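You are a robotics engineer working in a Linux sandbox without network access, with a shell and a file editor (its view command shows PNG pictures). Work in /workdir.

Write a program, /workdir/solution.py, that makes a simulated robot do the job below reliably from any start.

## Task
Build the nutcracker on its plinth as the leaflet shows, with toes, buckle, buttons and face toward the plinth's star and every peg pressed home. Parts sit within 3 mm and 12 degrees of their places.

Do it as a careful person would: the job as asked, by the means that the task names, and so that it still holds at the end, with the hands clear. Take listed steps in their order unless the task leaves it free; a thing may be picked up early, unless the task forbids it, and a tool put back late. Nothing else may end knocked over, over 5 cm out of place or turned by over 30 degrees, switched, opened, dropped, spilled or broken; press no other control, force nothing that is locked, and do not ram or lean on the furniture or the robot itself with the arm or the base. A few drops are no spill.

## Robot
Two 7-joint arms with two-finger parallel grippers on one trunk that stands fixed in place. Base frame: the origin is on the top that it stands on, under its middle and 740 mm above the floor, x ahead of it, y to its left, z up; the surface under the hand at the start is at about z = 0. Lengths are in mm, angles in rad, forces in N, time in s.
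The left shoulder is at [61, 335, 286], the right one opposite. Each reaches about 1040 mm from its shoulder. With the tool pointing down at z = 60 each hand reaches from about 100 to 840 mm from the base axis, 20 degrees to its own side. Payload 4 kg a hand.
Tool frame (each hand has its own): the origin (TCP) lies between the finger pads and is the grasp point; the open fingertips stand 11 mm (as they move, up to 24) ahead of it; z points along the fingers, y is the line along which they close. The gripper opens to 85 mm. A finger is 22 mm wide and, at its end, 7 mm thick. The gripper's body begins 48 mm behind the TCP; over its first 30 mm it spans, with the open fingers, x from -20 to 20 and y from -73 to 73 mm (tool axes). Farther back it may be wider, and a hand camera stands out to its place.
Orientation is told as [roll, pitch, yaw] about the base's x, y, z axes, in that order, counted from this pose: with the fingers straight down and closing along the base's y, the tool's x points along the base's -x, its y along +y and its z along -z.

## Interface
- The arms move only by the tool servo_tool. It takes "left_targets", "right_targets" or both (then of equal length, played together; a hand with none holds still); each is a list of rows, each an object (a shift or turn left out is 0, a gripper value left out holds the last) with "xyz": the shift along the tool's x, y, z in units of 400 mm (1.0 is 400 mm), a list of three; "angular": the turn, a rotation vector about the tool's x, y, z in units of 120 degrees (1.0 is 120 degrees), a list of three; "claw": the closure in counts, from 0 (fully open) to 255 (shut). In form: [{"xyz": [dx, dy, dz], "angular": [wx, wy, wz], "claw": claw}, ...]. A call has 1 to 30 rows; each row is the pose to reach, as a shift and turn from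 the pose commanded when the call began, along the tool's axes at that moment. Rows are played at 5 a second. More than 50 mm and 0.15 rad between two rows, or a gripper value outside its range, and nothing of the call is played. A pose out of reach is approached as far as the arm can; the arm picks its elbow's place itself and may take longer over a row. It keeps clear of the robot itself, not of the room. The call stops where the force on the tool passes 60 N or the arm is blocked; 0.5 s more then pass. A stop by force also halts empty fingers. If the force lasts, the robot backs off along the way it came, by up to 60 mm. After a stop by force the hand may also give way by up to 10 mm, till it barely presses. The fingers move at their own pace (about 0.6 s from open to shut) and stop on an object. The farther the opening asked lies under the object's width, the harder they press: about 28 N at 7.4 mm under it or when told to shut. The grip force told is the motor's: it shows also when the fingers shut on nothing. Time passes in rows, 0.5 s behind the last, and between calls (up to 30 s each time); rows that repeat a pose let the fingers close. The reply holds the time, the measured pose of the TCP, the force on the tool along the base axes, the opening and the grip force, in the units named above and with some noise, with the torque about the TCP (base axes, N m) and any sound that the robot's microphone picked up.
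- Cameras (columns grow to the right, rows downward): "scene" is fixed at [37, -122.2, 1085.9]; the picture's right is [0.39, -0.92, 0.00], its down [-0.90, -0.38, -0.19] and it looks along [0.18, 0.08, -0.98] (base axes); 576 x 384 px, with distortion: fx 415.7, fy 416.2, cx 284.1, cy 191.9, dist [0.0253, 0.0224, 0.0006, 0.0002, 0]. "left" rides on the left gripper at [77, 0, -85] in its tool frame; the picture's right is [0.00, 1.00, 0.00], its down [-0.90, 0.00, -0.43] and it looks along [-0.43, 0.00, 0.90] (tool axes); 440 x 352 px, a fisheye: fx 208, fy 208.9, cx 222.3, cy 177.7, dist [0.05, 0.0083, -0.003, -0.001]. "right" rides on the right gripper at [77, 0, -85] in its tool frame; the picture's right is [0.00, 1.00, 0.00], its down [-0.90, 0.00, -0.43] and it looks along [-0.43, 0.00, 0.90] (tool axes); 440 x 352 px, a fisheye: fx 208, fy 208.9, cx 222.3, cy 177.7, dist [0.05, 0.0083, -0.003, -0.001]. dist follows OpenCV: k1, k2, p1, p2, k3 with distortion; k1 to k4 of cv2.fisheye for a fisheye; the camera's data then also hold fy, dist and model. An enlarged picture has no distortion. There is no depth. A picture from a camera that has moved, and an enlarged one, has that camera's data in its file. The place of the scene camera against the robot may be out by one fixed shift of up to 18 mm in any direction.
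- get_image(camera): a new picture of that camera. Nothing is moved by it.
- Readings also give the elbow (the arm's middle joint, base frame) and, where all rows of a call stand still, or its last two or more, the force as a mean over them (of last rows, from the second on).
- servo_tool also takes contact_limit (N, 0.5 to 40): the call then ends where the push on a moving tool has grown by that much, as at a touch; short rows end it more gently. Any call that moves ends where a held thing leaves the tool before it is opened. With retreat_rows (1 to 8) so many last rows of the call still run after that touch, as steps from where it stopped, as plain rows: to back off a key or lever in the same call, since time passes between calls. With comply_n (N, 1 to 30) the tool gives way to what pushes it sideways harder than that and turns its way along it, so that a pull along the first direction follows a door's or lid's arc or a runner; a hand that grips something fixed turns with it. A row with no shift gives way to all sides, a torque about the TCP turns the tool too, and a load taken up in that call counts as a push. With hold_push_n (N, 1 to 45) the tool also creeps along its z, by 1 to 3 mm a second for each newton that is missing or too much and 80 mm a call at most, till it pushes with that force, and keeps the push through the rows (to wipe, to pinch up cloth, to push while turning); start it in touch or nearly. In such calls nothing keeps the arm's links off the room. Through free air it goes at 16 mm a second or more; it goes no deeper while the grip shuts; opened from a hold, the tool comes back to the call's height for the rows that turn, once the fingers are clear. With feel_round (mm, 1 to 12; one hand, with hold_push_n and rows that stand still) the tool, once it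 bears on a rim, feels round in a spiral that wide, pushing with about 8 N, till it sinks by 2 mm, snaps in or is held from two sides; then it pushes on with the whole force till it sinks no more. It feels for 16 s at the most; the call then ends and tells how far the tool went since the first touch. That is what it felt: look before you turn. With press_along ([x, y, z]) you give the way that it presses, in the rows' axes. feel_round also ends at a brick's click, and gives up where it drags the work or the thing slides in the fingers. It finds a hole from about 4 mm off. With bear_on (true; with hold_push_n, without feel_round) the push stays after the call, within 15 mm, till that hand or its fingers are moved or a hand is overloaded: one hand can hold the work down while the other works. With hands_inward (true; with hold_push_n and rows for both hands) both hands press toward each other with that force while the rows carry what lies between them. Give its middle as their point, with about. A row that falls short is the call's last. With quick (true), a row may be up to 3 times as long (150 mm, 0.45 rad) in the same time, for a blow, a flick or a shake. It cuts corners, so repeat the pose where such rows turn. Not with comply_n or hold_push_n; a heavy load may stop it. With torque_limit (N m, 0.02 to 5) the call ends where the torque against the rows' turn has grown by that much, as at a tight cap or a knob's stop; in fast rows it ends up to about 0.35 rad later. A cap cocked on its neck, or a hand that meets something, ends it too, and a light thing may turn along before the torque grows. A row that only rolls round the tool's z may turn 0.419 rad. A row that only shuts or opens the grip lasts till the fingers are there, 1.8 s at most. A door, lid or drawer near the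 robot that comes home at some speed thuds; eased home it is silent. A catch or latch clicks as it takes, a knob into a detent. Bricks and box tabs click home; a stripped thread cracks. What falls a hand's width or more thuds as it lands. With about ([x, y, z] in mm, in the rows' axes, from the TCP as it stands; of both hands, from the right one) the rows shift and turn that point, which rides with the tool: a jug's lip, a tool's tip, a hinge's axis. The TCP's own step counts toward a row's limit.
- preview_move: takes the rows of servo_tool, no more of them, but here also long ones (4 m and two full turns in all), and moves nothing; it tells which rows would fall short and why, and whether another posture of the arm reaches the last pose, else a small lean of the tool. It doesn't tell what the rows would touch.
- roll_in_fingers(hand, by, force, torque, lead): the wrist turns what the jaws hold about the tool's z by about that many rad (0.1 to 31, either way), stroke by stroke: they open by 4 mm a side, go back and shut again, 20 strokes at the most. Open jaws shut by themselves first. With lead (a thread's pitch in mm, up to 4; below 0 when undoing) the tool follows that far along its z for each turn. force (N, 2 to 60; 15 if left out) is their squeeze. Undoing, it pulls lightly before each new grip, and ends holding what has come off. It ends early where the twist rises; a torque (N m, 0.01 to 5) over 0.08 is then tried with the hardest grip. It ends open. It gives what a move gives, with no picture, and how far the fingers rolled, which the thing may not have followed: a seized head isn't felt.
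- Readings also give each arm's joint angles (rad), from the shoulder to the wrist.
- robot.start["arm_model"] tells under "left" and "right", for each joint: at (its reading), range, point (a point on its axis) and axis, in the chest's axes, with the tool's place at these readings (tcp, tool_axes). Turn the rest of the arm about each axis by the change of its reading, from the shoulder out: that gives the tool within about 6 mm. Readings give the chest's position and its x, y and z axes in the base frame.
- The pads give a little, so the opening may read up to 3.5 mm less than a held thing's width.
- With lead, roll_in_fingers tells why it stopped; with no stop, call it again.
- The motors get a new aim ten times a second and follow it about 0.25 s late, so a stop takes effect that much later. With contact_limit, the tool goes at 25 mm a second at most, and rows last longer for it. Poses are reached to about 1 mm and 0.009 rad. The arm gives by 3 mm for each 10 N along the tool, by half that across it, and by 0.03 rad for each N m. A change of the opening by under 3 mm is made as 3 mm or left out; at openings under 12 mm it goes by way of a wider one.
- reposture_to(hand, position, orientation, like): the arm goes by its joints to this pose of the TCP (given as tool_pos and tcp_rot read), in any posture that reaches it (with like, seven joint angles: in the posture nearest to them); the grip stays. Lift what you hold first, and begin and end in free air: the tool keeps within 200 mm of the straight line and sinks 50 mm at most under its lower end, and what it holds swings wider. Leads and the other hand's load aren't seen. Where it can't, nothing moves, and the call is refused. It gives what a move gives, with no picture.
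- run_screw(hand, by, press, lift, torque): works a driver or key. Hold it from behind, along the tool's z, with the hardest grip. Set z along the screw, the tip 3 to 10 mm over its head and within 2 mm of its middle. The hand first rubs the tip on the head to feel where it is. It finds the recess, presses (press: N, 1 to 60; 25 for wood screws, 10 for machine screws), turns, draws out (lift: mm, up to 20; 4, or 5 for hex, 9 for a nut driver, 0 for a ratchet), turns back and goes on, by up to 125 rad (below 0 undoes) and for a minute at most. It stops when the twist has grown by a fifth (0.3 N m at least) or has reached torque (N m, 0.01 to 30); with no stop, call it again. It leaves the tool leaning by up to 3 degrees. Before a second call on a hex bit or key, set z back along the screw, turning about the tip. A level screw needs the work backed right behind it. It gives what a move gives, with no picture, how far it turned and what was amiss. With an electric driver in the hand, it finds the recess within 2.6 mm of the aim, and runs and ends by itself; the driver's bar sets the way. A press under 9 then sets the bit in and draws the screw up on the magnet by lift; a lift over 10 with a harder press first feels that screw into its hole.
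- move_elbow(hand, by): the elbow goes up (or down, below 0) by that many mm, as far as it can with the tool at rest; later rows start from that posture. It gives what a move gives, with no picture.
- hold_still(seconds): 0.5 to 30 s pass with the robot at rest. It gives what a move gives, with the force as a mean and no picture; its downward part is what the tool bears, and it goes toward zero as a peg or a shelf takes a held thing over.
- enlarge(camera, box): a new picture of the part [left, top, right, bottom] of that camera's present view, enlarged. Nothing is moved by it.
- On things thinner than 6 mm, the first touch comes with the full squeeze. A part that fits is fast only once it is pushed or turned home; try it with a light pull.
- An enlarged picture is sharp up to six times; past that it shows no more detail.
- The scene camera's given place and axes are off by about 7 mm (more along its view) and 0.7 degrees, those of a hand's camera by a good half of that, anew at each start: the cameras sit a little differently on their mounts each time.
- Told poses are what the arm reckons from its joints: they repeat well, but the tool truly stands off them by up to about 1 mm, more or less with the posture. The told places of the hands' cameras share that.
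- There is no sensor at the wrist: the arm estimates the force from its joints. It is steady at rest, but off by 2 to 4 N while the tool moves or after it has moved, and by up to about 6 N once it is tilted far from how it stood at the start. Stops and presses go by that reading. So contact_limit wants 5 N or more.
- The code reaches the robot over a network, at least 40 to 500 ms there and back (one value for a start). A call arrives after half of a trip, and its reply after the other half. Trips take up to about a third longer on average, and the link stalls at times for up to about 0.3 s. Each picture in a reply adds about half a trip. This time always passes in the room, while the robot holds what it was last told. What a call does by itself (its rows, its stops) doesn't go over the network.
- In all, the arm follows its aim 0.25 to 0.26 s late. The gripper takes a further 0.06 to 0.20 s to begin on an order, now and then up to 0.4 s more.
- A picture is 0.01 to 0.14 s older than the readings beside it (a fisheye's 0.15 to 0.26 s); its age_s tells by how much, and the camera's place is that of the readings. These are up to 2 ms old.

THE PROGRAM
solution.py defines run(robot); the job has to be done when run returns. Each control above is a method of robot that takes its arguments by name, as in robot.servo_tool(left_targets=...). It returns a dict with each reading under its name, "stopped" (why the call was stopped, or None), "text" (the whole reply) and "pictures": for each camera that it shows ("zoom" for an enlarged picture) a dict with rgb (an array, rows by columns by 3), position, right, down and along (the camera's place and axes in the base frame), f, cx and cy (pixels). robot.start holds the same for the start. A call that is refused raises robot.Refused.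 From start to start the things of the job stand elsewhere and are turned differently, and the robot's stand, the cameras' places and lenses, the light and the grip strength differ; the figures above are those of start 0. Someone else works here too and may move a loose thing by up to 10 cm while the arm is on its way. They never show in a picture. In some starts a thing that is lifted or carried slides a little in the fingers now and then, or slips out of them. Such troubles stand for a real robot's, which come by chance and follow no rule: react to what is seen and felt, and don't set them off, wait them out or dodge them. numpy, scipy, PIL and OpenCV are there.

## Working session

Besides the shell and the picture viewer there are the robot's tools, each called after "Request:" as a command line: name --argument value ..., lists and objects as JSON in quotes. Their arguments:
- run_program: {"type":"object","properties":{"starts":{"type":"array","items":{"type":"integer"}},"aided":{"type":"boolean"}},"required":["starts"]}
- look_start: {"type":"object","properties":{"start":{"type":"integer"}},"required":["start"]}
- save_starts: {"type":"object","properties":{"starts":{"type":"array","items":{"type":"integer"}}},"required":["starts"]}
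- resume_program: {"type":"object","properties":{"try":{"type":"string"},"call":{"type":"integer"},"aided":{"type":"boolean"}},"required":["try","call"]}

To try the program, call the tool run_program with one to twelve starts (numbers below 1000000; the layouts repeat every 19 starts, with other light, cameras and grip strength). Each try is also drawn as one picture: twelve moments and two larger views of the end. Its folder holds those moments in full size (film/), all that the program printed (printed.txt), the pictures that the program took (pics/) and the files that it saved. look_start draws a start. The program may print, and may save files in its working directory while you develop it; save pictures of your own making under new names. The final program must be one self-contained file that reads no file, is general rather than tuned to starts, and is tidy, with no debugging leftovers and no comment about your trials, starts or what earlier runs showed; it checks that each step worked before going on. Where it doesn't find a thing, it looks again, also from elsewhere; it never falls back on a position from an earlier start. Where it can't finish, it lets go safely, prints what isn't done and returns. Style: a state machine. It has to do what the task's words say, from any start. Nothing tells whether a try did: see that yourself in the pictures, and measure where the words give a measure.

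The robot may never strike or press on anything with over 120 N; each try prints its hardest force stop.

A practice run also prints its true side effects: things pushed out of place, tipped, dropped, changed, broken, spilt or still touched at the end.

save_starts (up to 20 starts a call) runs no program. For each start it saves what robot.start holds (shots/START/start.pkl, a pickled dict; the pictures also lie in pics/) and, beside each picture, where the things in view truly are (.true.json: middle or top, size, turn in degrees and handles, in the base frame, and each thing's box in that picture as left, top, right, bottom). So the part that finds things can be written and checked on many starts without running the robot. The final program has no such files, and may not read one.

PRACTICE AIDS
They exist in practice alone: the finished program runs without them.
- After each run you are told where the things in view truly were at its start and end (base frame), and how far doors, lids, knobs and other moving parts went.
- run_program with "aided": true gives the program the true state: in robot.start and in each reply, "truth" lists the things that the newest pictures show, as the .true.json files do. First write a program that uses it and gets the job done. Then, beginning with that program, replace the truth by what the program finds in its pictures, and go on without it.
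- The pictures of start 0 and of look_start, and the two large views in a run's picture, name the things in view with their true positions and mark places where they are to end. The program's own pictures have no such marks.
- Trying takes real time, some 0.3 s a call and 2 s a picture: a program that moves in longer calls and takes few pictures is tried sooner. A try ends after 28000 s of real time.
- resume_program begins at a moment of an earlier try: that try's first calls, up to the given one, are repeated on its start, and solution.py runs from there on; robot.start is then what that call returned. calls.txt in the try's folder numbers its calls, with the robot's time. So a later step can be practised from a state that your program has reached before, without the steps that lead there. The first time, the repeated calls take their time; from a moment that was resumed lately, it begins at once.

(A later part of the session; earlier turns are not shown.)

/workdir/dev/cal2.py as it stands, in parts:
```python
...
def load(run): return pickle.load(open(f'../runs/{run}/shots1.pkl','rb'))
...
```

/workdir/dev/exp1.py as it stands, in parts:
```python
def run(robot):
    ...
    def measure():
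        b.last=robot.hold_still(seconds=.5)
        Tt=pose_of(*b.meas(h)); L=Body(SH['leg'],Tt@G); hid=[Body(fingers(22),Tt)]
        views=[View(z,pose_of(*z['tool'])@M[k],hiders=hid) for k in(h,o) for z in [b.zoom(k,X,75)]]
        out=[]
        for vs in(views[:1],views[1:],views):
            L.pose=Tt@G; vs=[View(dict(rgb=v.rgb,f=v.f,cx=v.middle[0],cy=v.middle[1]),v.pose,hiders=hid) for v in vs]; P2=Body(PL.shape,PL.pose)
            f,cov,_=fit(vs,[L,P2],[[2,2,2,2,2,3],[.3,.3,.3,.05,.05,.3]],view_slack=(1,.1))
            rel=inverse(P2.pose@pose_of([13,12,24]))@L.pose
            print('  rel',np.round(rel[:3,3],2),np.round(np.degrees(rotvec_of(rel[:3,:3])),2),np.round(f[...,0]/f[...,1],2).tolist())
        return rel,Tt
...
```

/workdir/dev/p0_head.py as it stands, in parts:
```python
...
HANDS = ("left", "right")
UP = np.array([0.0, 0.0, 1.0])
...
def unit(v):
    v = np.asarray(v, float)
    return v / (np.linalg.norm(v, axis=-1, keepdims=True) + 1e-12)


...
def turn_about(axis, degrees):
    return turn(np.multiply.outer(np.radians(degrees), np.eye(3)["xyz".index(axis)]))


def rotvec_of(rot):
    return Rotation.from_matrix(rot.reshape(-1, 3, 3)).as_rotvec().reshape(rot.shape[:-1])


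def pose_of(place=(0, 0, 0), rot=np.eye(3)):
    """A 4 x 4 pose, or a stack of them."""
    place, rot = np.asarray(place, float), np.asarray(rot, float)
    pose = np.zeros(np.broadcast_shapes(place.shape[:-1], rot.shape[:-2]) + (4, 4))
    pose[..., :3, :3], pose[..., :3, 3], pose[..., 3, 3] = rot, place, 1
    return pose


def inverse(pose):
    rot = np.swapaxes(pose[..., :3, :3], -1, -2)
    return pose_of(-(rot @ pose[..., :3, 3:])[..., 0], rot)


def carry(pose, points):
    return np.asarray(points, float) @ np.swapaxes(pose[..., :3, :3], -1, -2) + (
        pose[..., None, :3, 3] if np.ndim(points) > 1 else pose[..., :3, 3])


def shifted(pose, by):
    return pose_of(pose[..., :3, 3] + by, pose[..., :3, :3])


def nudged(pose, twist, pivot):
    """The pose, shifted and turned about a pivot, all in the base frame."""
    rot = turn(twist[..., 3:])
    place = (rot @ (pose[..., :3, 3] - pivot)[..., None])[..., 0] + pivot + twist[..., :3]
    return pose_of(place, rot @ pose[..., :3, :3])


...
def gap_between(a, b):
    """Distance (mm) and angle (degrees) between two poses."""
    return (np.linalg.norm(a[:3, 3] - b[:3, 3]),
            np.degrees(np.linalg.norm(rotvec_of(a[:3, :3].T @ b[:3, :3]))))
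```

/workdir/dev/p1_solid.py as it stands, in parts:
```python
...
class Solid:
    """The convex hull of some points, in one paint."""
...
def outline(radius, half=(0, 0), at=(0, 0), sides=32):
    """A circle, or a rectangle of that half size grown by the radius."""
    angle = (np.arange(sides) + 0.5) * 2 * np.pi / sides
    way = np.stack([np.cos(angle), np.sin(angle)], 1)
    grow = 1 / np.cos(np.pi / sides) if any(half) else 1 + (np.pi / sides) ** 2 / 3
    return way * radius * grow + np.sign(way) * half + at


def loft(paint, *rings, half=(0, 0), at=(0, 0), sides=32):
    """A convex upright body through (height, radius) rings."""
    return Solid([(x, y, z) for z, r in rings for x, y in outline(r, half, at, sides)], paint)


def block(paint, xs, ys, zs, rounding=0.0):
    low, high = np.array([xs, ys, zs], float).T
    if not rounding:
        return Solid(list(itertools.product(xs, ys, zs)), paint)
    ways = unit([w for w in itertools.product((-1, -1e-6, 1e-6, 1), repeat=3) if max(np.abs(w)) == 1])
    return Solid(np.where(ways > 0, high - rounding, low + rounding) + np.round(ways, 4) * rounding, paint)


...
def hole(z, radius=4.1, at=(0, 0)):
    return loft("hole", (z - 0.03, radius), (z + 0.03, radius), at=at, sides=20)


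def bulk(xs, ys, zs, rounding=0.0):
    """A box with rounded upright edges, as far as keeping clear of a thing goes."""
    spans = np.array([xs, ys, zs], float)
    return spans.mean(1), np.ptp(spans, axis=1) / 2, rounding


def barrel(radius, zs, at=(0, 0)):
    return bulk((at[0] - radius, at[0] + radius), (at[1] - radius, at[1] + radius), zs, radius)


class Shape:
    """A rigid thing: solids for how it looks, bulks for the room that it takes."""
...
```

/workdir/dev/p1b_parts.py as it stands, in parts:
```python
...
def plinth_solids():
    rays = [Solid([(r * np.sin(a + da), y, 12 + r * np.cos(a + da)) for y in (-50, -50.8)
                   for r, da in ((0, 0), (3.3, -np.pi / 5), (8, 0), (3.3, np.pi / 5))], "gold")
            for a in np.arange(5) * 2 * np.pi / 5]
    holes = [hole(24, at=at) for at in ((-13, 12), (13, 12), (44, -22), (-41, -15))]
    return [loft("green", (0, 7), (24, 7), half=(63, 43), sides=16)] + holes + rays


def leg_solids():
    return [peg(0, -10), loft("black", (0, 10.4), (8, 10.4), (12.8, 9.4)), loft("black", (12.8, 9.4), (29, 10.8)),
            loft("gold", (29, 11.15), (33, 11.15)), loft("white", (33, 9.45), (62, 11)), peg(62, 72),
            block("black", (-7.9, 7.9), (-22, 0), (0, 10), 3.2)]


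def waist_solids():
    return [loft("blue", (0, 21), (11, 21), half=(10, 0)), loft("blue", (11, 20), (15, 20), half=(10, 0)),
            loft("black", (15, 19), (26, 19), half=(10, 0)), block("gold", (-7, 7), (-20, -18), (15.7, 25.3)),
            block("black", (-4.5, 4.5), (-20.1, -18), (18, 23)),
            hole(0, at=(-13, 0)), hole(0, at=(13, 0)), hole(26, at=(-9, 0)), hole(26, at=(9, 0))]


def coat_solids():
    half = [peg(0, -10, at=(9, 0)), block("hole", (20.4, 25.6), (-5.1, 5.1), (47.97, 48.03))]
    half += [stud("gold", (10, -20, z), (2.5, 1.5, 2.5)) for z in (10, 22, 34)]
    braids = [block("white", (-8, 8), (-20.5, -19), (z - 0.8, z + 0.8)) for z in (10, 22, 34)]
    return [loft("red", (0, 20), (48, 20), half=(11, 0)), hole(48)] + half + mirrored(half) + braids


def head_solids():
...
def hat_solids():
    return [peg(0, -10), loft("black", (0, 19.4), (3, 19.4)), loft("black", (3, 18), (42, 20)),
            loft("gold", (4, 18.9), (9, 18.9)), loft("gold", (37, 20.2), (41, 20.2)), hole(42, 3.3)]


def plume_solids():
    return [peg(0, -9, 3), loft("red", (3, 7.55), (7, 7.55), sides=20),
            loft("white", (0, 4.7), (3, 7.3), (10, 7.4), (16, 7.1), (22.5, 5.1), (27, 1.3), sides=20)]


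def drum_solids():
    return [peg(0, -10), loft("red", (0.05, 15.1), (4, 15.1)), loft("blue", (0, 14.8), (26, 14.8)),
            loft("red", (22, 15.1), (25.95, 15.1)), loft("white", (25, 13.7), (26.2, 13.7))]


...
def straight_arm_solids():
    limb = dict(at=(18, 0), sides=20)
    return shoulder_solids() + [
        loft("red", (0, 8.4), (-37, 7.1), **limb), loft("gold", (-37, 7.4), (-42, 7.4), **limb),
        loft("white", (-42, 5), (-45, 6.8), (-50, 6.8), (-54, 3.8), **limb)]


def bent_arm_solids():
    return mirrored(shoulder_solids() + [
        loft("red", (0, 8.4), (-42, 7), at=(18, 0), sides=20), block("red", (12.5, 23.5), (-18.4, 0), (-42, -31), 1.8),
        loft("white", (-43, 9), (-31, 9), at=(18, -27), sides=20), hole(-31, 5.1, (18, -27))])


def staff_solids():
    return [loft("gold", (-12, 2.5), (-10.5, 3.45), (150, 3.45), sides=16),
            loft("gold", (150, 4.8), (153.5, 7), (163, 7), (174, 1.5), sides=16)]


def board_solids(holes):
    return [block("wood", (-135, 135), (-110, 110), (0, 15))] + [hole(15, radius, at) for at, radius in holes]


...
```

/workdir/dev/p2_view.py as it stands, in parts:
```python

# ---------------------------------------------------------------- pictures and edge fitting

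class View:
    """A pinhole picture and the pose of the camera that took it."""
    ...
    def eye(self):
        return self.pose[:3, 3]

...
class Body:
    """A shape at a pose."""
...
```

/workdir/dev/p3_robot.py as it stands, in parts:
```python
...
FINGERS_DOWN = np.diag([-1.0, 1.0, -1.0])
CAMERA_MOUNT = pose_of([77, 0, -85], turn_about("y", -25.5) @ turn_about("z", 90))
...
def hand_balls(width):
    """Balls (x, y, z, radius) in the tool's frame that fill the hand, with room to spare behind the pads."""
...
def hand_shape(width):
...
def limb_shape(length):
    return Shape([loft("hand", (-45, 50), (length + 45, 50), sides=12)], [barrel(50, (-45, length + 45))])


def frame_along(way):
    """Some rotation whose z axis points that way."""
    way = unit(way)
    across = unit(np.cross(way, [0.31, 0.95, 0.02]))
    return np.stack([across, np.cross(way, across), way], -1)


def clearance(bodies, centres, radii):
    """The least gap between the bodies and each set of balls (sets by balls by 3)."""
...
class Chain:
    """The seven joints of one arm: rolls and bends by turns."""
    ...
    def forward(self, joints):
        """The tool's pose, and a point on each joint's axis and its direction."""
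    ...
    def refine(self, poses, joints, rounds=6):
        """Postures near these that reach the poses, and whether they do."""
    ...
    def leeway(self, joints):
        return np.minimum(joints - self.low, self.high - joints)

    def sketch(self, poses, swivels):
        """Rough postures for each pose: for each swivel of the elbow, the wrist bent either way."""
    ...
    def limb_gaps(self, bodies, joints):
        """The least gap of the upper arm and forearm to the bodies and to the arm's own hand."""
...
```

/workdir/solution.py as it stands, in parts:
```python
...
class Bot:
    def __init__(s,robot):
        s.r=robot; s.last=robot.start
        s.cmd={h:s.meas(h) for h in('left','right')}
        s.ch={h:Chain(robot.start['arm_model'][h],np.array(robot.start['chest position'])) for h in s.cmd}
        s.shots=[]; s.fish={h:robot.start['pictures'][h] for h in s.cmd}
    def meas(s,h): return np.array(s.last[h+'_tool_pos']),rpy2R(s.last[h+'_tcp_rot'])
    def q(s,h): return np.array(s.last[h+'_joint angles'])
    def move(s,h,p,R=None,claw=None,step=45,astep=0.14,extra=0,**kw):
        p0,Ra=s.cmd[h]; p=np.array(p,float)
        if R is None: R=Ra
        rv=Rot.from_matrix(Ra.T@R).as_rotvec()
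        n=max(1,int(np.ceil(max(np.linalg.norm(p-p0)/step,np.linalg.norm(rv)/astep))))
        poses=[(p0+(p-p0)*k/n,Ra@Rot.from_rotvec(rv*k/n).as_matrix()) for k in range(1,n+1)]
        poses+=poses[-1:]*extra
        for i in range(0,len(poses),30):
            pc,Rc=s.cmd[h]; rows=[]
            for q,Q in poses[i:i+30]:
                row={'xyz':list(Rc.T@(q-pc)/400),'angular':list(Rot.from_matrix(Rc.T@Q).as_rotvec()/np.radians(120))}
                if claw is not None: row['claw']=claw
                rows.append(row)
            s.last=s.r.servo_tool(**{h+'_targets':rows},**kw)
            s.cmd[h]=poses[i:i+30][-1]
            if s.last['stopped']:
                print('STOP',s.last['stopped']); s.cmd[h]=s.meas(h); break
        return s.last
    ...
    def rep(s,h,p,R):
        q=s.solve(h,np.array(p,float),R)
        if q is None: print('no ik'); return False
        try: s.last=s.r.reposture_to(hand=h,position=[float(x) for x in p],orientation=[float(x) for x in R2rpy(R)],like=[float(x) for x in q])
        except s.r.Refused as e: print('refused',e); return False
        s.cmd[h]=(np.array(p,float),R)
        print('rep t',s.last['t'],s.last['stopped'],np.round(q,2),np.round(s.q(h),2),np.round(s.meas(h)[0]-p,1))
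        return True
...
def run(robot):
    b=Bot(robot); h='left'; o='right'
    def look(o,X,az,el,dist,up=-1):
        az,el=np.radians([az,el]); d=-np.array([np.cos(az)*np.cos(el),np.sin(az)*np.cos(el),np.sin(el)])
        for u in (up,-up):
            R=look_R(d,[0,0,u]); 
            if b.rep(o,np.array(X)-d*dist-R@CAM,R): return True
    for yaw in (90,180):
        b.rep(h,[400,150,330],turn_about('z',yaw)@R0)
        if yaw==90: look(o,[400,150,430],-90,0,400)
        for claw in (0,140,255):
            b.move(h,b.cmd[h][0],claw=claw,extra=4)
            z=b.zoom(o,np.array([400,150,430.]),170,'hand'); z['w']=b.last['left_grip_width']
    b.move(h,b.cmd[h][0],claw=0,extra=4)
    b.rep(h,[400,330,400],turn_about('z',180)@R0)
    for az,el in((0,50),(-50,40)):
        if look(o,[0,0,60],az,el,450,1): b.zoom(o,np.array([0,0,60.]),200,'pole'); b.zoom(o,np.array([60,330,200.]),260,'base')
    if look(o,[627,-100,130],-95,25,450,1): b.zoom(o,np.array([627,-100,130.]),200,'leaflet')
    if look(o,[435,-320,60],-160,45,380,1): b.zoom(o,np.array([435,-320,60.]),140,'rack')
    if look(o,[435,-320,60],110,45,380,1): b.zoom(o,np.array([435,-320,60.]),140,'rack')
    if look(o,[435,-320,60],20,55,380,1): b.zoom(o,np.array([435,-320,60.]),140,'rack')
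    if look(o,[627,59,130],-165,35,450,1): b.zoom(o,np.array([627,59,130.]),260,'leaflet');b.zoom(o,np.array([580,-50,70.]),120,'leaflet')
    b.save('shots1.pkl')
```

```bash
cd /workdir/dev; cat > p4_arm.py <<'EOF'


# ---------------------------------------------------------------- moving an arm

LOOSE_HEIGHT = 75.0     # on its way a hand stays over anything that may lie about
WAY_GAP = 14.0          # and so far from all that is known


class Setback(Exception):
    """A step did not work out."""


class Link:
    """The robot's controls and its newest readings."""

    def __init__(self, robot):
        self.robot, self.readings, self.clicks = robot, dict(robot.start), 0

    def call(self, control, **arguments):
        try:
            reply = getattr(self.robot, control)(**arguments)
        except self.robot.Refused as refusal:
            raise Setback(f"{control} was refused: {refusal}") from refusal
        self.readings.update(reply)
        self.clicks += "click" in str(reply.get("heard"))
        return reply


class Arm:
    """One arm with its hand, its camera and what it holds."""

    def __init__(self, link, hand):
        start = link.robot.start
        self.link, self.hand, self.other = link, hand, None
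        self.chain = Chain(start["arm_model"][hand], start["chest position"])
        self.lens, self.mount = start["pictures"][hand], CAMERA_MOUNT
        self.aim, self.load, self.grip, self.settled = self.pose, None, None, True
        self.random = np.random.default_rng(1)

    @property
    def pose(self):
        rot = Rotation.from_euler("xyz", self.link.readings[self.hand + "_tcp_rot"]).as_matrix()
        return pose_of(self.link.readings[self.hand + "_tool_pos"], rot @ FINGERS_DOWN)

    @property
    def joints(self):
        return np.array(self.link.readings[self.hand + "_joint angles"])

    @property
    def width(self):
        return float(np.clip(self.link.readings[self.hand + "_grip_width"], 0, 85))

    @property
    def force(self):
        return np.array(self.link.readings[self.hand + "_force"])

    def bodies(self):
        """The hand, the upper arm and the forearm, where they are now."""
        points = self.chain.forward(self.joints)[1]
        return [Body(hand_shape(round(self.width)), self.pose)] + [
            Body(limb_shape(round(length)), pose_of(points[k], frame_along(points[k + 2] - points[k])))
            for k, length in zip((1, 3), self.chain.lengths)]

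    def held(self):
        return [Body(self.load.shape, self.pose @ self.grip)] if self.load else []

    def balls(self, width=None):
        """Balls in the tool's frame that fill the hand and its load."""
        balls = hand_balls(round(self.width if width is None else width))
        if self.load:
            skin = carry(self.grip, self.load.shape.skin(40)[0])
            balls = np.concatenate([balls, np.c_[skin, np.full(len(skin), 3.0)]])
        return balls

    def way_gaps(self, obstacles, tools, balls):
        """The room that the hand has at these poses on a way through the air."""
        centres = carry(tools, balls[:, :3])
        return np.minimum(clearance(obstacles, centres, balls[:, 3]),
                          (centres[..., 2] - balls[:, 3]).min(-1) - LOOSE_HEIGHT + WAY_GAP)

    def postures(self, obstacles, inner, outer):
        """For straight ways between inner and outer poses: the best posture at the outer, and its cost."""
        joints, fine = self.chain.refine(inner[:, None], self.chain.sketch(inner, (0, 25, -25, 50, -50)), 4)
        which, kind = np.nonzero(fine)
        first = joints[fine]
        last, fine = self.chain.refine(outer[which], first, 5)
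        costs = np.full(joints.shape[:2], np.inf)
        joints[which, kind] = last
        if fine.any():
            which, kind, first, last = which[fine], kind[fine], first[fine], last[fine]
            gap = np.minimum(self.chain.limb_gaps(obstacles, first), self.chain.limb_gaps(obstacles, last))
            costs[which, kind] = (np.where(gap > WAY_GAP, np.maximum(40 - gap, 0) / 40, np.inf)
                                  + np.maximum(self.chain.strain(first), self.chain.strain(last))
                                  + np.maximum(np.abs(last - first).max(1) - 0.4, 0) * 5
                                  + np.array([0, 0.3, 0.3, 1, 1])[kind % 5]
                                  + 0.03 * np.abs(last - self.joints).sum(1))
        best = costs.argmin(1)
        return joints[np.arange(len(inner)), best], costs.min(1)

    def route(self, obstacles, goal):
        """Postures that lead from the present one to the goal, the hand kept low and clear."""
        balls, start = self.balls(), self.joints

        def gaps(joints):
            return np.minimum(self.way_gaps(obstacles, self.chain.forward(joints)[0], balls),
                              self.chain.limb_gaps(obstacles, joints))

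        blends = start + (goal - start) * np.linspace(0, 1, 5)[:, None]
        raised = shifted(self.chain.forward(blends)[0], UP * np.reshape((40, 100, 180, 300), (-1, 1, 1)))
        raised, fine = self.chain.refine(raised, np.broadcast_to(blends, (4, 5, 7)), 8)
        upright = blends * (1, 0, 1, 0, 1, 1, 1) + (0, 0, 0, 1.2, 0, 0, 0)
        others = np.concatenate([raised[fine], upright])
        others = np.concatenate([others] + [others + self.random.normal(0, s, others.shape) for s in (0.2, 0.4, 0.6)])
        others = others[(self.chain.leeway(others).min(1) > 0.1) & (gaps(others) > WAY_GAP)]
        nodes = np.concatenate([[start, goal], others])
        needed = min(WAY_GAP, gaps(nodes[:2]).min() - 2)
        costs = np.linalg.norm((nodes[:, None] - nodes) * (1, 1.5, 1, 1.5, 0.5, 0.7, 0.3), axis=2) + 0.1
        checked = set()
        for _ in range(400):
            lengths, before = dijkstra(costs, indices=0, return_predecessors=True)
            if np.isinf(lengths[1]):
                break
            path = [1]
            while path[0]:
                path.insert(0, before[path[0]])
            for a, b in zip(path, path[1:]):
                if (a, b) not in checked:
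                    checked.add((a, b))
                    count = int(np.abs(nodes[b] - nodes[a]) @ (25, 30, 20, 25, 15, 15, 6)) + 3
                    if gaps(np.linspace(nodes[a], nodes[b], count)).min() < needed:
                        costs[a, b] = costs[b, a] = np.inf
                        break
            else:
                return nodes[path]
        raise Setback("no clear way")

    def travel(self, obstacles, pose, joints):
        """Goes through the air to a pose, in the given posture."""
        nodes = self.route(obstacles, joints)
        stops = np.concatenate([np.linspace(a, b, int(np.abs(b - a).max() / 1.0) + 2)[1:]
                                for a, b in zip(nodes, nodes[1:])])
        tools = self.chain.forward(stops)[0]
        tools[-1] = pose
        for stop, tool in zip(stops, tools):
            self.settled = False
            reply = self.link.call(
                "reposture_to", hand=self.hand, position=tool[:3, 3].tolist(), like=stop.tolist(),
                orientation=Rotation.from_matrix(tool[:3, :3] @ FINGERS_DOWN).as_euler("xyz").tolist())
            self.aim = tool
            if reply["stopped"] or gap_between(self.pose, tool)[0] > 5:
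                self.aim = self.pose
                raise Setback(f"the way was blocked: {reply['stopped']}")

    def slide(self, goal, step=25.0, rest=0, claw=None, **limits):
        """Moves the tool straight to a pose. Tells whether nothing stopped it."""
        start, self.settled = self.aim, False
        twist = np.r_[goal[:3, 3] - start[:3, 3], rotvec_of(goal[:3, :3] @ start[:3, :3].T)]
        far = np.linalg.norm(twist[:3])
        count = int(max(far / step, np.linalg.norm(twist[3:]) / 0.1)) + 1
        poses = nudged(start, twist * np.minimum(np.arange(1, count + rest + 1) / count, 1)[:, None], start[:3, 3])
        for batch in np.array_split(poses, -(-len(poses) // 30)):
            rows = [dict(xyz=(row[:3, 3] / 400).tolist(), angular=(rotvec_of(row[:3, :3]) / np.radians(120)).tolist(),
                         **({} if claw is None else {"claw": claw})) for row in inverse(self.aim) @ batch]
            reply = self.link.call("servo_tool", **{self.hand + "_targets": rows}, **limits)
            self.aim = batch[-1]
            if reply["stopped"]:
                share = np.clip((self.pose[:3, 3] - start[:3, 3]) @ twist[:3] / (far ** 2 + 1e-9), 0, 1)
                self.aim = nudged(start, twist * share, start[:3, 3])
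                return False
        return True

    def go(self, goal, step=25.0, **limits):
        """Moves the tool straight to a pose through free air."""
        went = self.slide(goal, step, **limits)
        far, angle = gap_between(self.pose, goal)
        if not went or far > 3 or angle > 2:
            self.aim = self.aim if not went else self.pose
            raise Setback("the hand fell short" if went else "the hand met something")

    def open_to(self, width):
        claw = np.interp(width, (0, 12, 39, 62, 85), (255, 208, 140, 74, 0))
        self.slide(self.aim, rest=3, claw=int(round(claw)))

    def photograph(self, point, radius):
        """An enlarged picture of what lies within a radius of a point."""
        if not self.settled:
            self.link.call("hold_still", seconds=0.5)
            self.settled = True
        local = carry(inverse(self.pose @ self.mount), point)
        off_axis = np.arctan2(np.hypot(*local[:2]), local[2])
        bent = off_axis * np.polyval([*self.lens["dist"][::-1], 1], off_axis ** 2)
        middle = (self.lens["cx"], self.lens["cy"]) + unit(local[:2]) * bent * self.lens["f"]
        size = np.array(self.lens["rgb"].shape[1::-1])
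        half = int(np.clip(self.lens["f"] * np.arctan(radius / np.linalg.norm(local)), size[0] / 12, size[1] / 2 - 1))
        middle = np.clip(np.round(middle), half, size - half).astype(int)
        reply = self.link.call("enlarge", camera=self.hand, box=[*(middle - half).tolist(), *(middle + half).tolist()])
        return View(reply["pictures"]["zoom"], self.pose @ self.mount, self.hand, self.bodies() + self.other.bodies())

    def vantage(self, obstacles, hiders, target, ways, distance, costs):
        """The best pose and posture to look at a target from one of these ways."""
        line = target + ways[:, None] * np.linspace(25, distance, 24)[:, None]
        costs = costs + np.maximum(12 - clearance(hiders, line, 0), 0) * 0.5
        cameras = pose_of(target + ways * distance, frame_along(-ways))[:, None] @ pose_of(
            rot=turn_about("z", np.arange(0, 360, 30)))
        tools, costs = (cameras @ inverse(self.mount)).reshape(-1, 4, 4), np.repeat(costs, 12)
        free = self.way_gaps(obstacles, tools, self.balls()) > WAY_GAP + 10
        tools = tools[free]
        if free.any():
            joints, strain = self.postures(obstacles, tools, tools)
            costs = costs[free] + strain + 0.15 * np.abs(joints - self.joints).sum(1)
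            if np.isfinite(costs).any():
                return tools[costs.argmin()], joints[costs.argmin()]
        raise Setback("no place to look from")


def ways_up(azimuths, elevations):
    """Unit vectors for all pairs of these angles (degrees), with the angles of each."""
    azimuth, elevation = (a.ravel() for a in np.meshgrid(azimuths, elevations))
    return (turn_about("z", azimuth) @ turn_about("y", -elevation))[..., 0], azimuth, elevation
EOF
python3 - <<'EOF'
s=open('p1b_parts.py').read()
i=s.index('def board_solids')
s=s[:i]+'''def board_shape(holes, rack=()):
    return Shape([block("wood", (-135, 135), (-110, 110), (0, 15)), *(block("wood", *spans) for spans in rack),
                  *(hole(15, 4.5, at) for at in holes)],
                 [bulk((-135, 135), (-110, 110), (0, 15)), *(bulk(*spans) for spans in rack)])


def arm_bulks(side):
    return [bulk(np.multiply(side, (-7, 27)), (-9, 9), (0, 6)), bulk((-2.5, 2.5), (-5, 5), (-11.5, 0))]


BODY_HOLES = ((-35, -60), (-95, -60), (-80, 50), (61, 50), (79, 50))
HEAD_HOLES = ((-90, -60), (-10, -60), (70, -60))
BODY_BOARD = board_shape(BODY_HOLES)
HEAD_BOARD = board_shape(HEAD_HOLES, (((-76, -14), (48, 72), (15, 73)), ((83, 107), (48, 72), (15, 45))))
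LEAFLET = Shape([block("paper", (-210, 210), (0, 4), (0, 303))], [bulk((-214, 214), (-4, 165), (0, 307))])
LEAFLET_LEAN = turn_about("x", -29)
PLINTH = Shape(plinth_solids(), [bulk((-70, 70), (-50, 50), (0, 24), 7)])
LEG = Shape(leg_solids(), [barrel(11.2, (0, 62)), barrel(4, (-10, 72)), bulk((-8, 8), (-22, 0), (0, 10), 3)])
DRUM = Shape(drum_solids(), [barrel(15.2, (0, 26)), barrel(4, (-10, 0))])
WAIST = Shape(waist_solids(), [bulk((-31, 31), (-21, 21), (0, 26), 21)])
COAT = Shape(coat_solids(), [bulk((-31, 31), (-20.5, 20.5), (0, 48), 20), bulk((-13, 13), (-4, 4), (-10, 0), 4)])
STRAIGHT_ARM = Shape(straight_arm_solids(), arm_bulks(1) + [barrel(8.4, (-54, 0), (18, 0))])
BENT_ARM = Shape(bent_arm_solids(), arm_bulks(-1) + [barrel(8.4, (-42, 0), (-18, 0)),
                                                     bulk((-27, -9), (-36, 0), (-43, -31), 9)])
HEAD = Shape(head_solids(), [barrel(18, (10, 40)), barrel(10, (0, 10)), barrel(4, (-10, 0)),
                             bulk((-7, 7), (-20, -10), (2, 31), 3)])
HAT = Shape(hat_solids(), [barrel(20.2, (0, 42)), barrel(4, (-10, 0))])
PLUME = Shape(plume_solids(), [barrel(7.6, (0, 20)), barrel(4, (-9, 27))])
STAFF = Shape(staff_solids(), [barrel(3.5, (-12, 150)), barrel(7, (150, 174))])
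POLE = Shape([loft("hand", (0, 52), (105, 52), sides=12), block("hand", (-128, 82), (-30, 30), (80, 108)),
              Solid([(x - z / 5, y, 100 + z) for x, y in outline(26, at=(-10, 0), sides=8) for z in (0, 900)], "hand")],
             [barrel(54, (0, 105)), bulk((-128, 84), (-32, 32), (78, 110)), bulk((-110, 20), (-28, 28), (100, 400)),
              bulk((-300, -40), (-28, 28), (400, 1000))])
ARM_BASE = Shape([loft("hand", (0, 52), (345, 52), sides=16)],
                 [barrel(52, (0, 345)), bulk((-66, 0), (-36, 36), (0, 110), 10)])
'''
open('p1b_parts.py','w').write(s)
EOF
cat > truth_help.py <<'EOF'

import pickle,time
TRUE={'plinth':PLINTH,'belted waist':WAIST,'bent arm':BENT_ARM,'straight arm':STRAIGHT_ARM,'long staff':STAFF,'booted leg':LEG,'buttoned coat':COAT,'bearded head':HEAD,'tall hat':HAT,'hat plume':PLUME,'toy drum':DRUM,'body board':BODY_BOARD,'head board':HEAD_BOARD,'nutcracker leaflet':LEAFLET}
def true_body(t):
    sh=TRUE[t['name']]; R=turn_about('z',t['yaw']); c=np.array(t['centre'],float)
    if sh is LEAFLET: return Body(sh,pose_of(c*[1,1,0]+R@[0,-96,3],R@LEAFLET_LEAN))
    if t['tilt']>10:
        return Body(Shape([block('hand',(-30,30),(-30,30),(-20,20))]),pose_of(c))
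    return Body(sh,pose_of(c-R@sh.centre,R))
def slab(xs,ys,zs,paint='hand'): return Body(Shape([block(paint,xs,ys,zs)]),np.eye(4))
EOF
cat > exp3.py <<'EOF'
def run(robot):
    link=Link(robot); A={h:Arm(link,h) for h in HANDS}; A['left'].other,A['right'].other=A['right'],A['left']
    T=robot.start['truth']; things=[true_body(t) for t in T]
    leaf=[t for t in T if 'leaflet' in t['name']][0]
    fix=[slab((-200,1200),(-1000,1000),(-50,0)),Body(POLE,np.eye(4)),slab((leaf['centre'][0]+110,1500),(-1000,1000),(0,2000))]+[Body(ARM_BASE,pose_of([60,y,0])) for y in(330,-330)]
    bb=[t for t in T if 'body board' in t['name']][0]
    fix.append(slab((-200,1200),(bb['centre'][1]+230,1500),(0,2000)))
    shots=[]
    def shoot(a,X,r,tag):
        v=a.photograph(np.array(X,float),r)
        shots.append(dict(rgb=v.rgb,f=v.f,cx=v.middle[0],cy=v.middle[1],tool=a.pose,hand=a.hand,tag=tag,read={k:w for k,w in link.readings.items() if k.startswith(('left','right'))}))
    def look(a,X,az,el,dist,cost=None):
        ways,azs,els=ways_up(az,el); obs=fix+things+a.other.bodies()
        t=time.time()
        try:
            p,q=a.vantage(obs,[b for b in obs[1:] if np.linalg.norm(b.centre-X)>40],np.array(X,float),ways,dist,np.abs(els-el[0])*.02+np.abs(azs-az[0])*.005)
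            a.travel(obs,p,q); print(a.hand,X,'t',link.readings['t'],'dq',np.round(a.joints-q,2),round(time.time()-t,1)); return True
        except Setback as e: print('SETBACK',a.hand,X,e)
    def park(a):
        s=1 if a.hand=='left' else -1
        look(a,[330,s*400,0],[180,150,210],[80,70],520)
    for h,s in(('left',1),('right',-1)): park(A[h])
    for h,s in(('left',1),('right',-1)):
        a=A[h]
        for X,az in(([470,s*420,0],180-s*0),([470,s*110,0],180),([160,s*130,0],0),([160,s*480,0],s*20)):
            if look(a,X,[az,az+30,az-30,az+60,az-60],[80,70,60],480): shoot(a,X,260,'survey')
        pl=[t for t in T if t['name']=='plinth'][0]; X=pl['centre']
        for az,el in((180,88),(180,50),(s*90,50),(-s*60,55),(s*20,55)):
            if look(a,X,[az,az+20,az-20],[el,el+10 if el<80 else 80],240): shoot(a,X,100,'plinth')
        for t in T:
            if 'board' in t['name'] or t['name'] in('plinth','nutcracker leaflet') or (t['centre'][1]>0)!=(s>0): continue
            X=t['centre']; az=np.random.uniform(0,360)
            for k in range(2):
                if look(a,X,az+k*120+np.array([0,30,-30,60,-60,90,-90]),[55,65,75],300 if 'staff' in t['name'] else 230): shoot(a,X,120 if 'staff' in t['name'] else 75,t['name'])
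        park(a)
    pickle.dump(dict(shots=shots,truth=T,model=robot.start['arm_model'],chest=robot.start['chest position']),open('shots2.pkl','wb'))
EOF
cat p0_head.py p1_solid.py p1b_parts.py p2_view.py p3_robot.py p4_arm.py truth_help.py exp3.py > ../solution.py
```

```text
(no output)
```

Request:
run_program --starts '[2]' --aided true

```text
start 2: the program ran to its end; ended at 298 s after 162 calls; force stops 0; side effects: none; picture: runs/010_start2/film.png
truly, at the start (base frame, mm): plinth middle [202.0, 107.0, 12.0], turned 125.0 degrees; belted waist middle [275.0, 378.0, 28.0], turned 13.0 degrees; bent arm middle [326.0, -150.0, 54.0], turned -93.0 degrees; straight arm middle [336.0, -217.0, 49.0], turned -93.0 degrees; long staff middle [331.0, -324.0, 96.0], turned -93.0 degrees; booted leg middle [38.0, 467.0, 10.0], turned -46.0 degrees; booted leg middle [209.0, 385.0, 46.0], turned -90.0 degrees; buttoned coat middle [325.0, 281.0, 34.0], turned -90.0 degrees; bearded head middle [350.0, 553.0, 17.0], turned 176.0 degrees; tall hat middle [136.0, -176.0, 20.0], turned 84.0 degrees; hat plume middle [146.0, -279.0, 8.0], turned -36.0 degrees; toy drum middle [216.0, -213.0, 23.0], turned -93.0 degrees; nutcracker leaflet middle [519.0, 118.0, 133.0], turned -90.0 degrees; head board middle [275.0, -226.0, 37.0], turned -93.0 degrees; body board middle [275.0, 350.0, 8.0], turned -90.0 degrees
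truly, at the end (base frame, mm): plinth middle [202.0, 107.0, 12.0], turned 125.0 degrees; belted waist middle [275.0, 378.0, 28.0], turned 13.0 degrees; bent arm middle [326.0, -150.0, 54.0], turned -93.0 degrees; straight arm middle [336.0, -217.0, 49.0], turned -93.0 degrees; long staff middle [331.0, -324.0, 96.0], turned -93.0 degrees; booted leg middle [38.0, 467.0, 10.0], turned -46.0 degrees; booted leg middle [209.0, 385.0, 46.0], turned -90.0 degrees; buttoned coat middle [325.0, 281.0, 34.0], turned -90.0 degrees; bearded head middle [350.0, 553.0, 17.0], turned 176.0 degrees; tall hat middle [136.0, -176.0, 20.0], turned 84.0 degrees; hat plume middle [146.0, -279.0, 8.0], turned -36.0 degrees; toy drum middle [216.0, -213.0, 23.0], turned -93.0 degrees; body board middle [275.0, 350.0, 8.0], turned -90.0 degrees; head board middle [275.0, -226.0, 37.0], turned -93.0 degrees
9 dq [ 0.02 -0.    0.03  0.   -0.01 -0.01  0.02] 2.9
left [209.0, 385.0, 46.0] t 98.2 dq [-0.04  0.01 -0.05 -0.    0.01  0.   -0.02] 1.6
left [209.0, 385.0, 46.0] t 103.0 dq [ 0.01 -0.    0.01  0.   -0.   -0.    0.01] 2.6
left [325.0, 281.0, 34.0] t 107.0 dq [ 0.03 -0.    0.05  0.   -0.02  0.    0.03] 2.0
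left [325.0, 281.0, 34.0] t 109.8 dq [-0.01  0.   -0.02 -0.    0.    0.   -0.01] 1.2
left [350.0, 553.0, 17.0] t 123.9 dq [-0.01  0.   -0.01 -0.    0.   -0.   -0.  ] 9.7
left [350.0, 553.0, 17.0] t 128.9 dq [ 0.01 -0.    0.01  0.   -0.01  0.    0.01] 2.8
left [330, 400, 0] t 137.5 dq [-0.03 -0.   -0.01 -0.   -0.    0.01  0.02] 5.3
right [470, -420, 0] t 139.3 dq [-0.01  0.   -0.02 -0.    0.    0.   -0.01] 1.4
right [470, -110, 0] t 144.0 dq [-0.12  0.01 -0.13 -0.01  0.01 -0.   -0.02] 2.5
right [160, -130, 0] t 147.4 dq [-0.12  0.   -0.12 -0.    0.   -0.   -0.01] 1.6
right [160, -480, 0] t 155.2 dq [ 0.07 -0.    0.06  0.    0.01 -0.01 -0.02] 4.8
right [202.0, 107.0, 12.0] t 164.7 dq [ 0.02 -0.    0.02 -0.   -0.01  0.   -0.  ] 5.9
right [202.0, 107.0, 12.0] t 169.2 dq [-0.02  0.   -0.02 -0.    0.01  0.   -0.  ] 2.3
right [202.0, 107.0, 12.0] t 180.3 dq [ 0.01 -0.    0.01  0.   -0.01  0.    0.  ] 6.7
right [202.0, 107.0, 12.0] t 192.1 dq [ 0.04 -0.    0.07  0.   -0.04 -0.02  0.03] 7.6
right [202.0, 107.0, 12.0] t 195.8 dq [ 0.02 -0.    0.03  0.   -0.02 -0.01  0.02] 2.0
right [326.0, -150.0, 54.0] t 204.1 dq [-0.02 -0.   -0.02  0.    0.    0.   -0.  ] 5.0
right [326.0, -150.0, 54.0] t 216.7 dq [-0.01  0.   -0.02  0.    0.01 -0.   -0.01] 8.1
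right [336.0, -217.0, 49.0] t 224.1 dq [ 0.03 -0.    0.03  0.   -0.01  0.    0.  ] 4.4
right [336.0, -217.0, 49.0] t 227.5 dq [-0.01  0.   -0.01 -0.01  0.    0.01 -0.01] 1.6
right [331.0, -324.0, 96.0] t 231.6 dq [-0.07 -0.   -0.07 -0.    0.01  0.   -0.01] 2.1
right [331.0, -324.0, 96.0] t 238.7 dq [ 0.19 -0.01  0.19  0.01 -0.   -0.    0.01] 4.2
right [136.0, -176.0, 20.0] t 244.7 dq [-0.01  0.   -0.02 -0.    0.01  0.   -0.02] 3.5
right [136.0, -176.0, 20.0] t 247.6 dq [-0.  0. -0. -0.  0.  0. -0.] 1.3
right [146.0, -279.0, 8.0] t 262.9 dq [ 0.01 -0.    0.01  0.   -0.01 -0.    0.01] 10.4
right [146.0, -279.0, 8.0] t 281.1 dq [ 0.02 -0.    0.02  0.   -0.01  0.    0.01] 11.5
right [216.0, -213.0, 23.0] t 287.2 dq [-0.01  0.   -0.02 -0.    0.01 -0.   -0.01] 3.5
right [216.0, -213.0, 23.0] t 292.4 dq [ 0.01  0.    0.01 -0.   -0.01  0.    0.01] 2.8
right [330, -400, 0] t 297.5 dq [-0.03 -0.   -0.02 -0.   -0.01 -0.    0.01] 2.9
```

```bash
cd /workdir; ls runs/010_start2; grep -c SETBACK runs/010_start2/printed.txt; head -14 runs/010_start2/printed.txt
```

```text
calls.txt
film
film.png
pics
printed.txt
shots2.pkl
solution.py
1
left [330, 400, 0] t 4.6 dq [ 0.04 -0.    0.03  0.    0.01  0.   -0.01] 3.5
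right [330, -400, 0] t 8.8 dq [ 0.07 -0.    0.05  0.    0.01 -0.01 -0.02] 3.3
left [470, 420, 0] t 10.5 dq [ 0.07 -0.    0.09  0.   -0.01 -0.    0.01] 1.4
left [470, 110, 0] t 29.4 dq [-0.07  0.   -0.07  0.    0.   -0.   -0.  ] 12.7
left [160, 130, 0] t 33.8 dq [ 0.04 -0.    0.04  0.    0.   -0.   -0.  ] 2.2
left [160, 480, 0] t 40.5 dq [ 0.09  0.    0.04 -0.    0.02 -0.02 -0.05] 3.7
left [202.0, 107.0, 12.0] t 48.1 dq [-0.05  0.   -0.06 -0.    0.02 -0.01 -0.03] 4.5
left [202.0, 107.0, 12.0] t 52.3 dq [ 0.01 -0.    0.01  0.   -0.    0.    0.01] 2.2
left [202.0, 107.0, 12.0] t 68.5 dq [ 0.02  0.    0.02 -0.   -0.01  0.01  0.02] 10.8
left [202.0, 107.0, 12.0] t 76.9 dq [-0.03  0.   -0.03 -0.    0.02  0.   -0.02] 4.9
left [202.0, 107.0, 12.0] t 81.6 dq [ 0.01  0.    0.02 -0.   -0.01  0.01  0.02] 2.4
left [275.0, 378.0, 28.0] t 85.4 dq [ 0.01 -0.    0.01  0.   -0.01 -0.    0.01] 1.9
left [275.0, 378.0, 28.0] t 89.5 dq [ 0.01  0.    0.01 -0.   -0.   -0.    0.  ] 2.1
SETBACK left [38.0, 467.0, 10.0] no clear way
```

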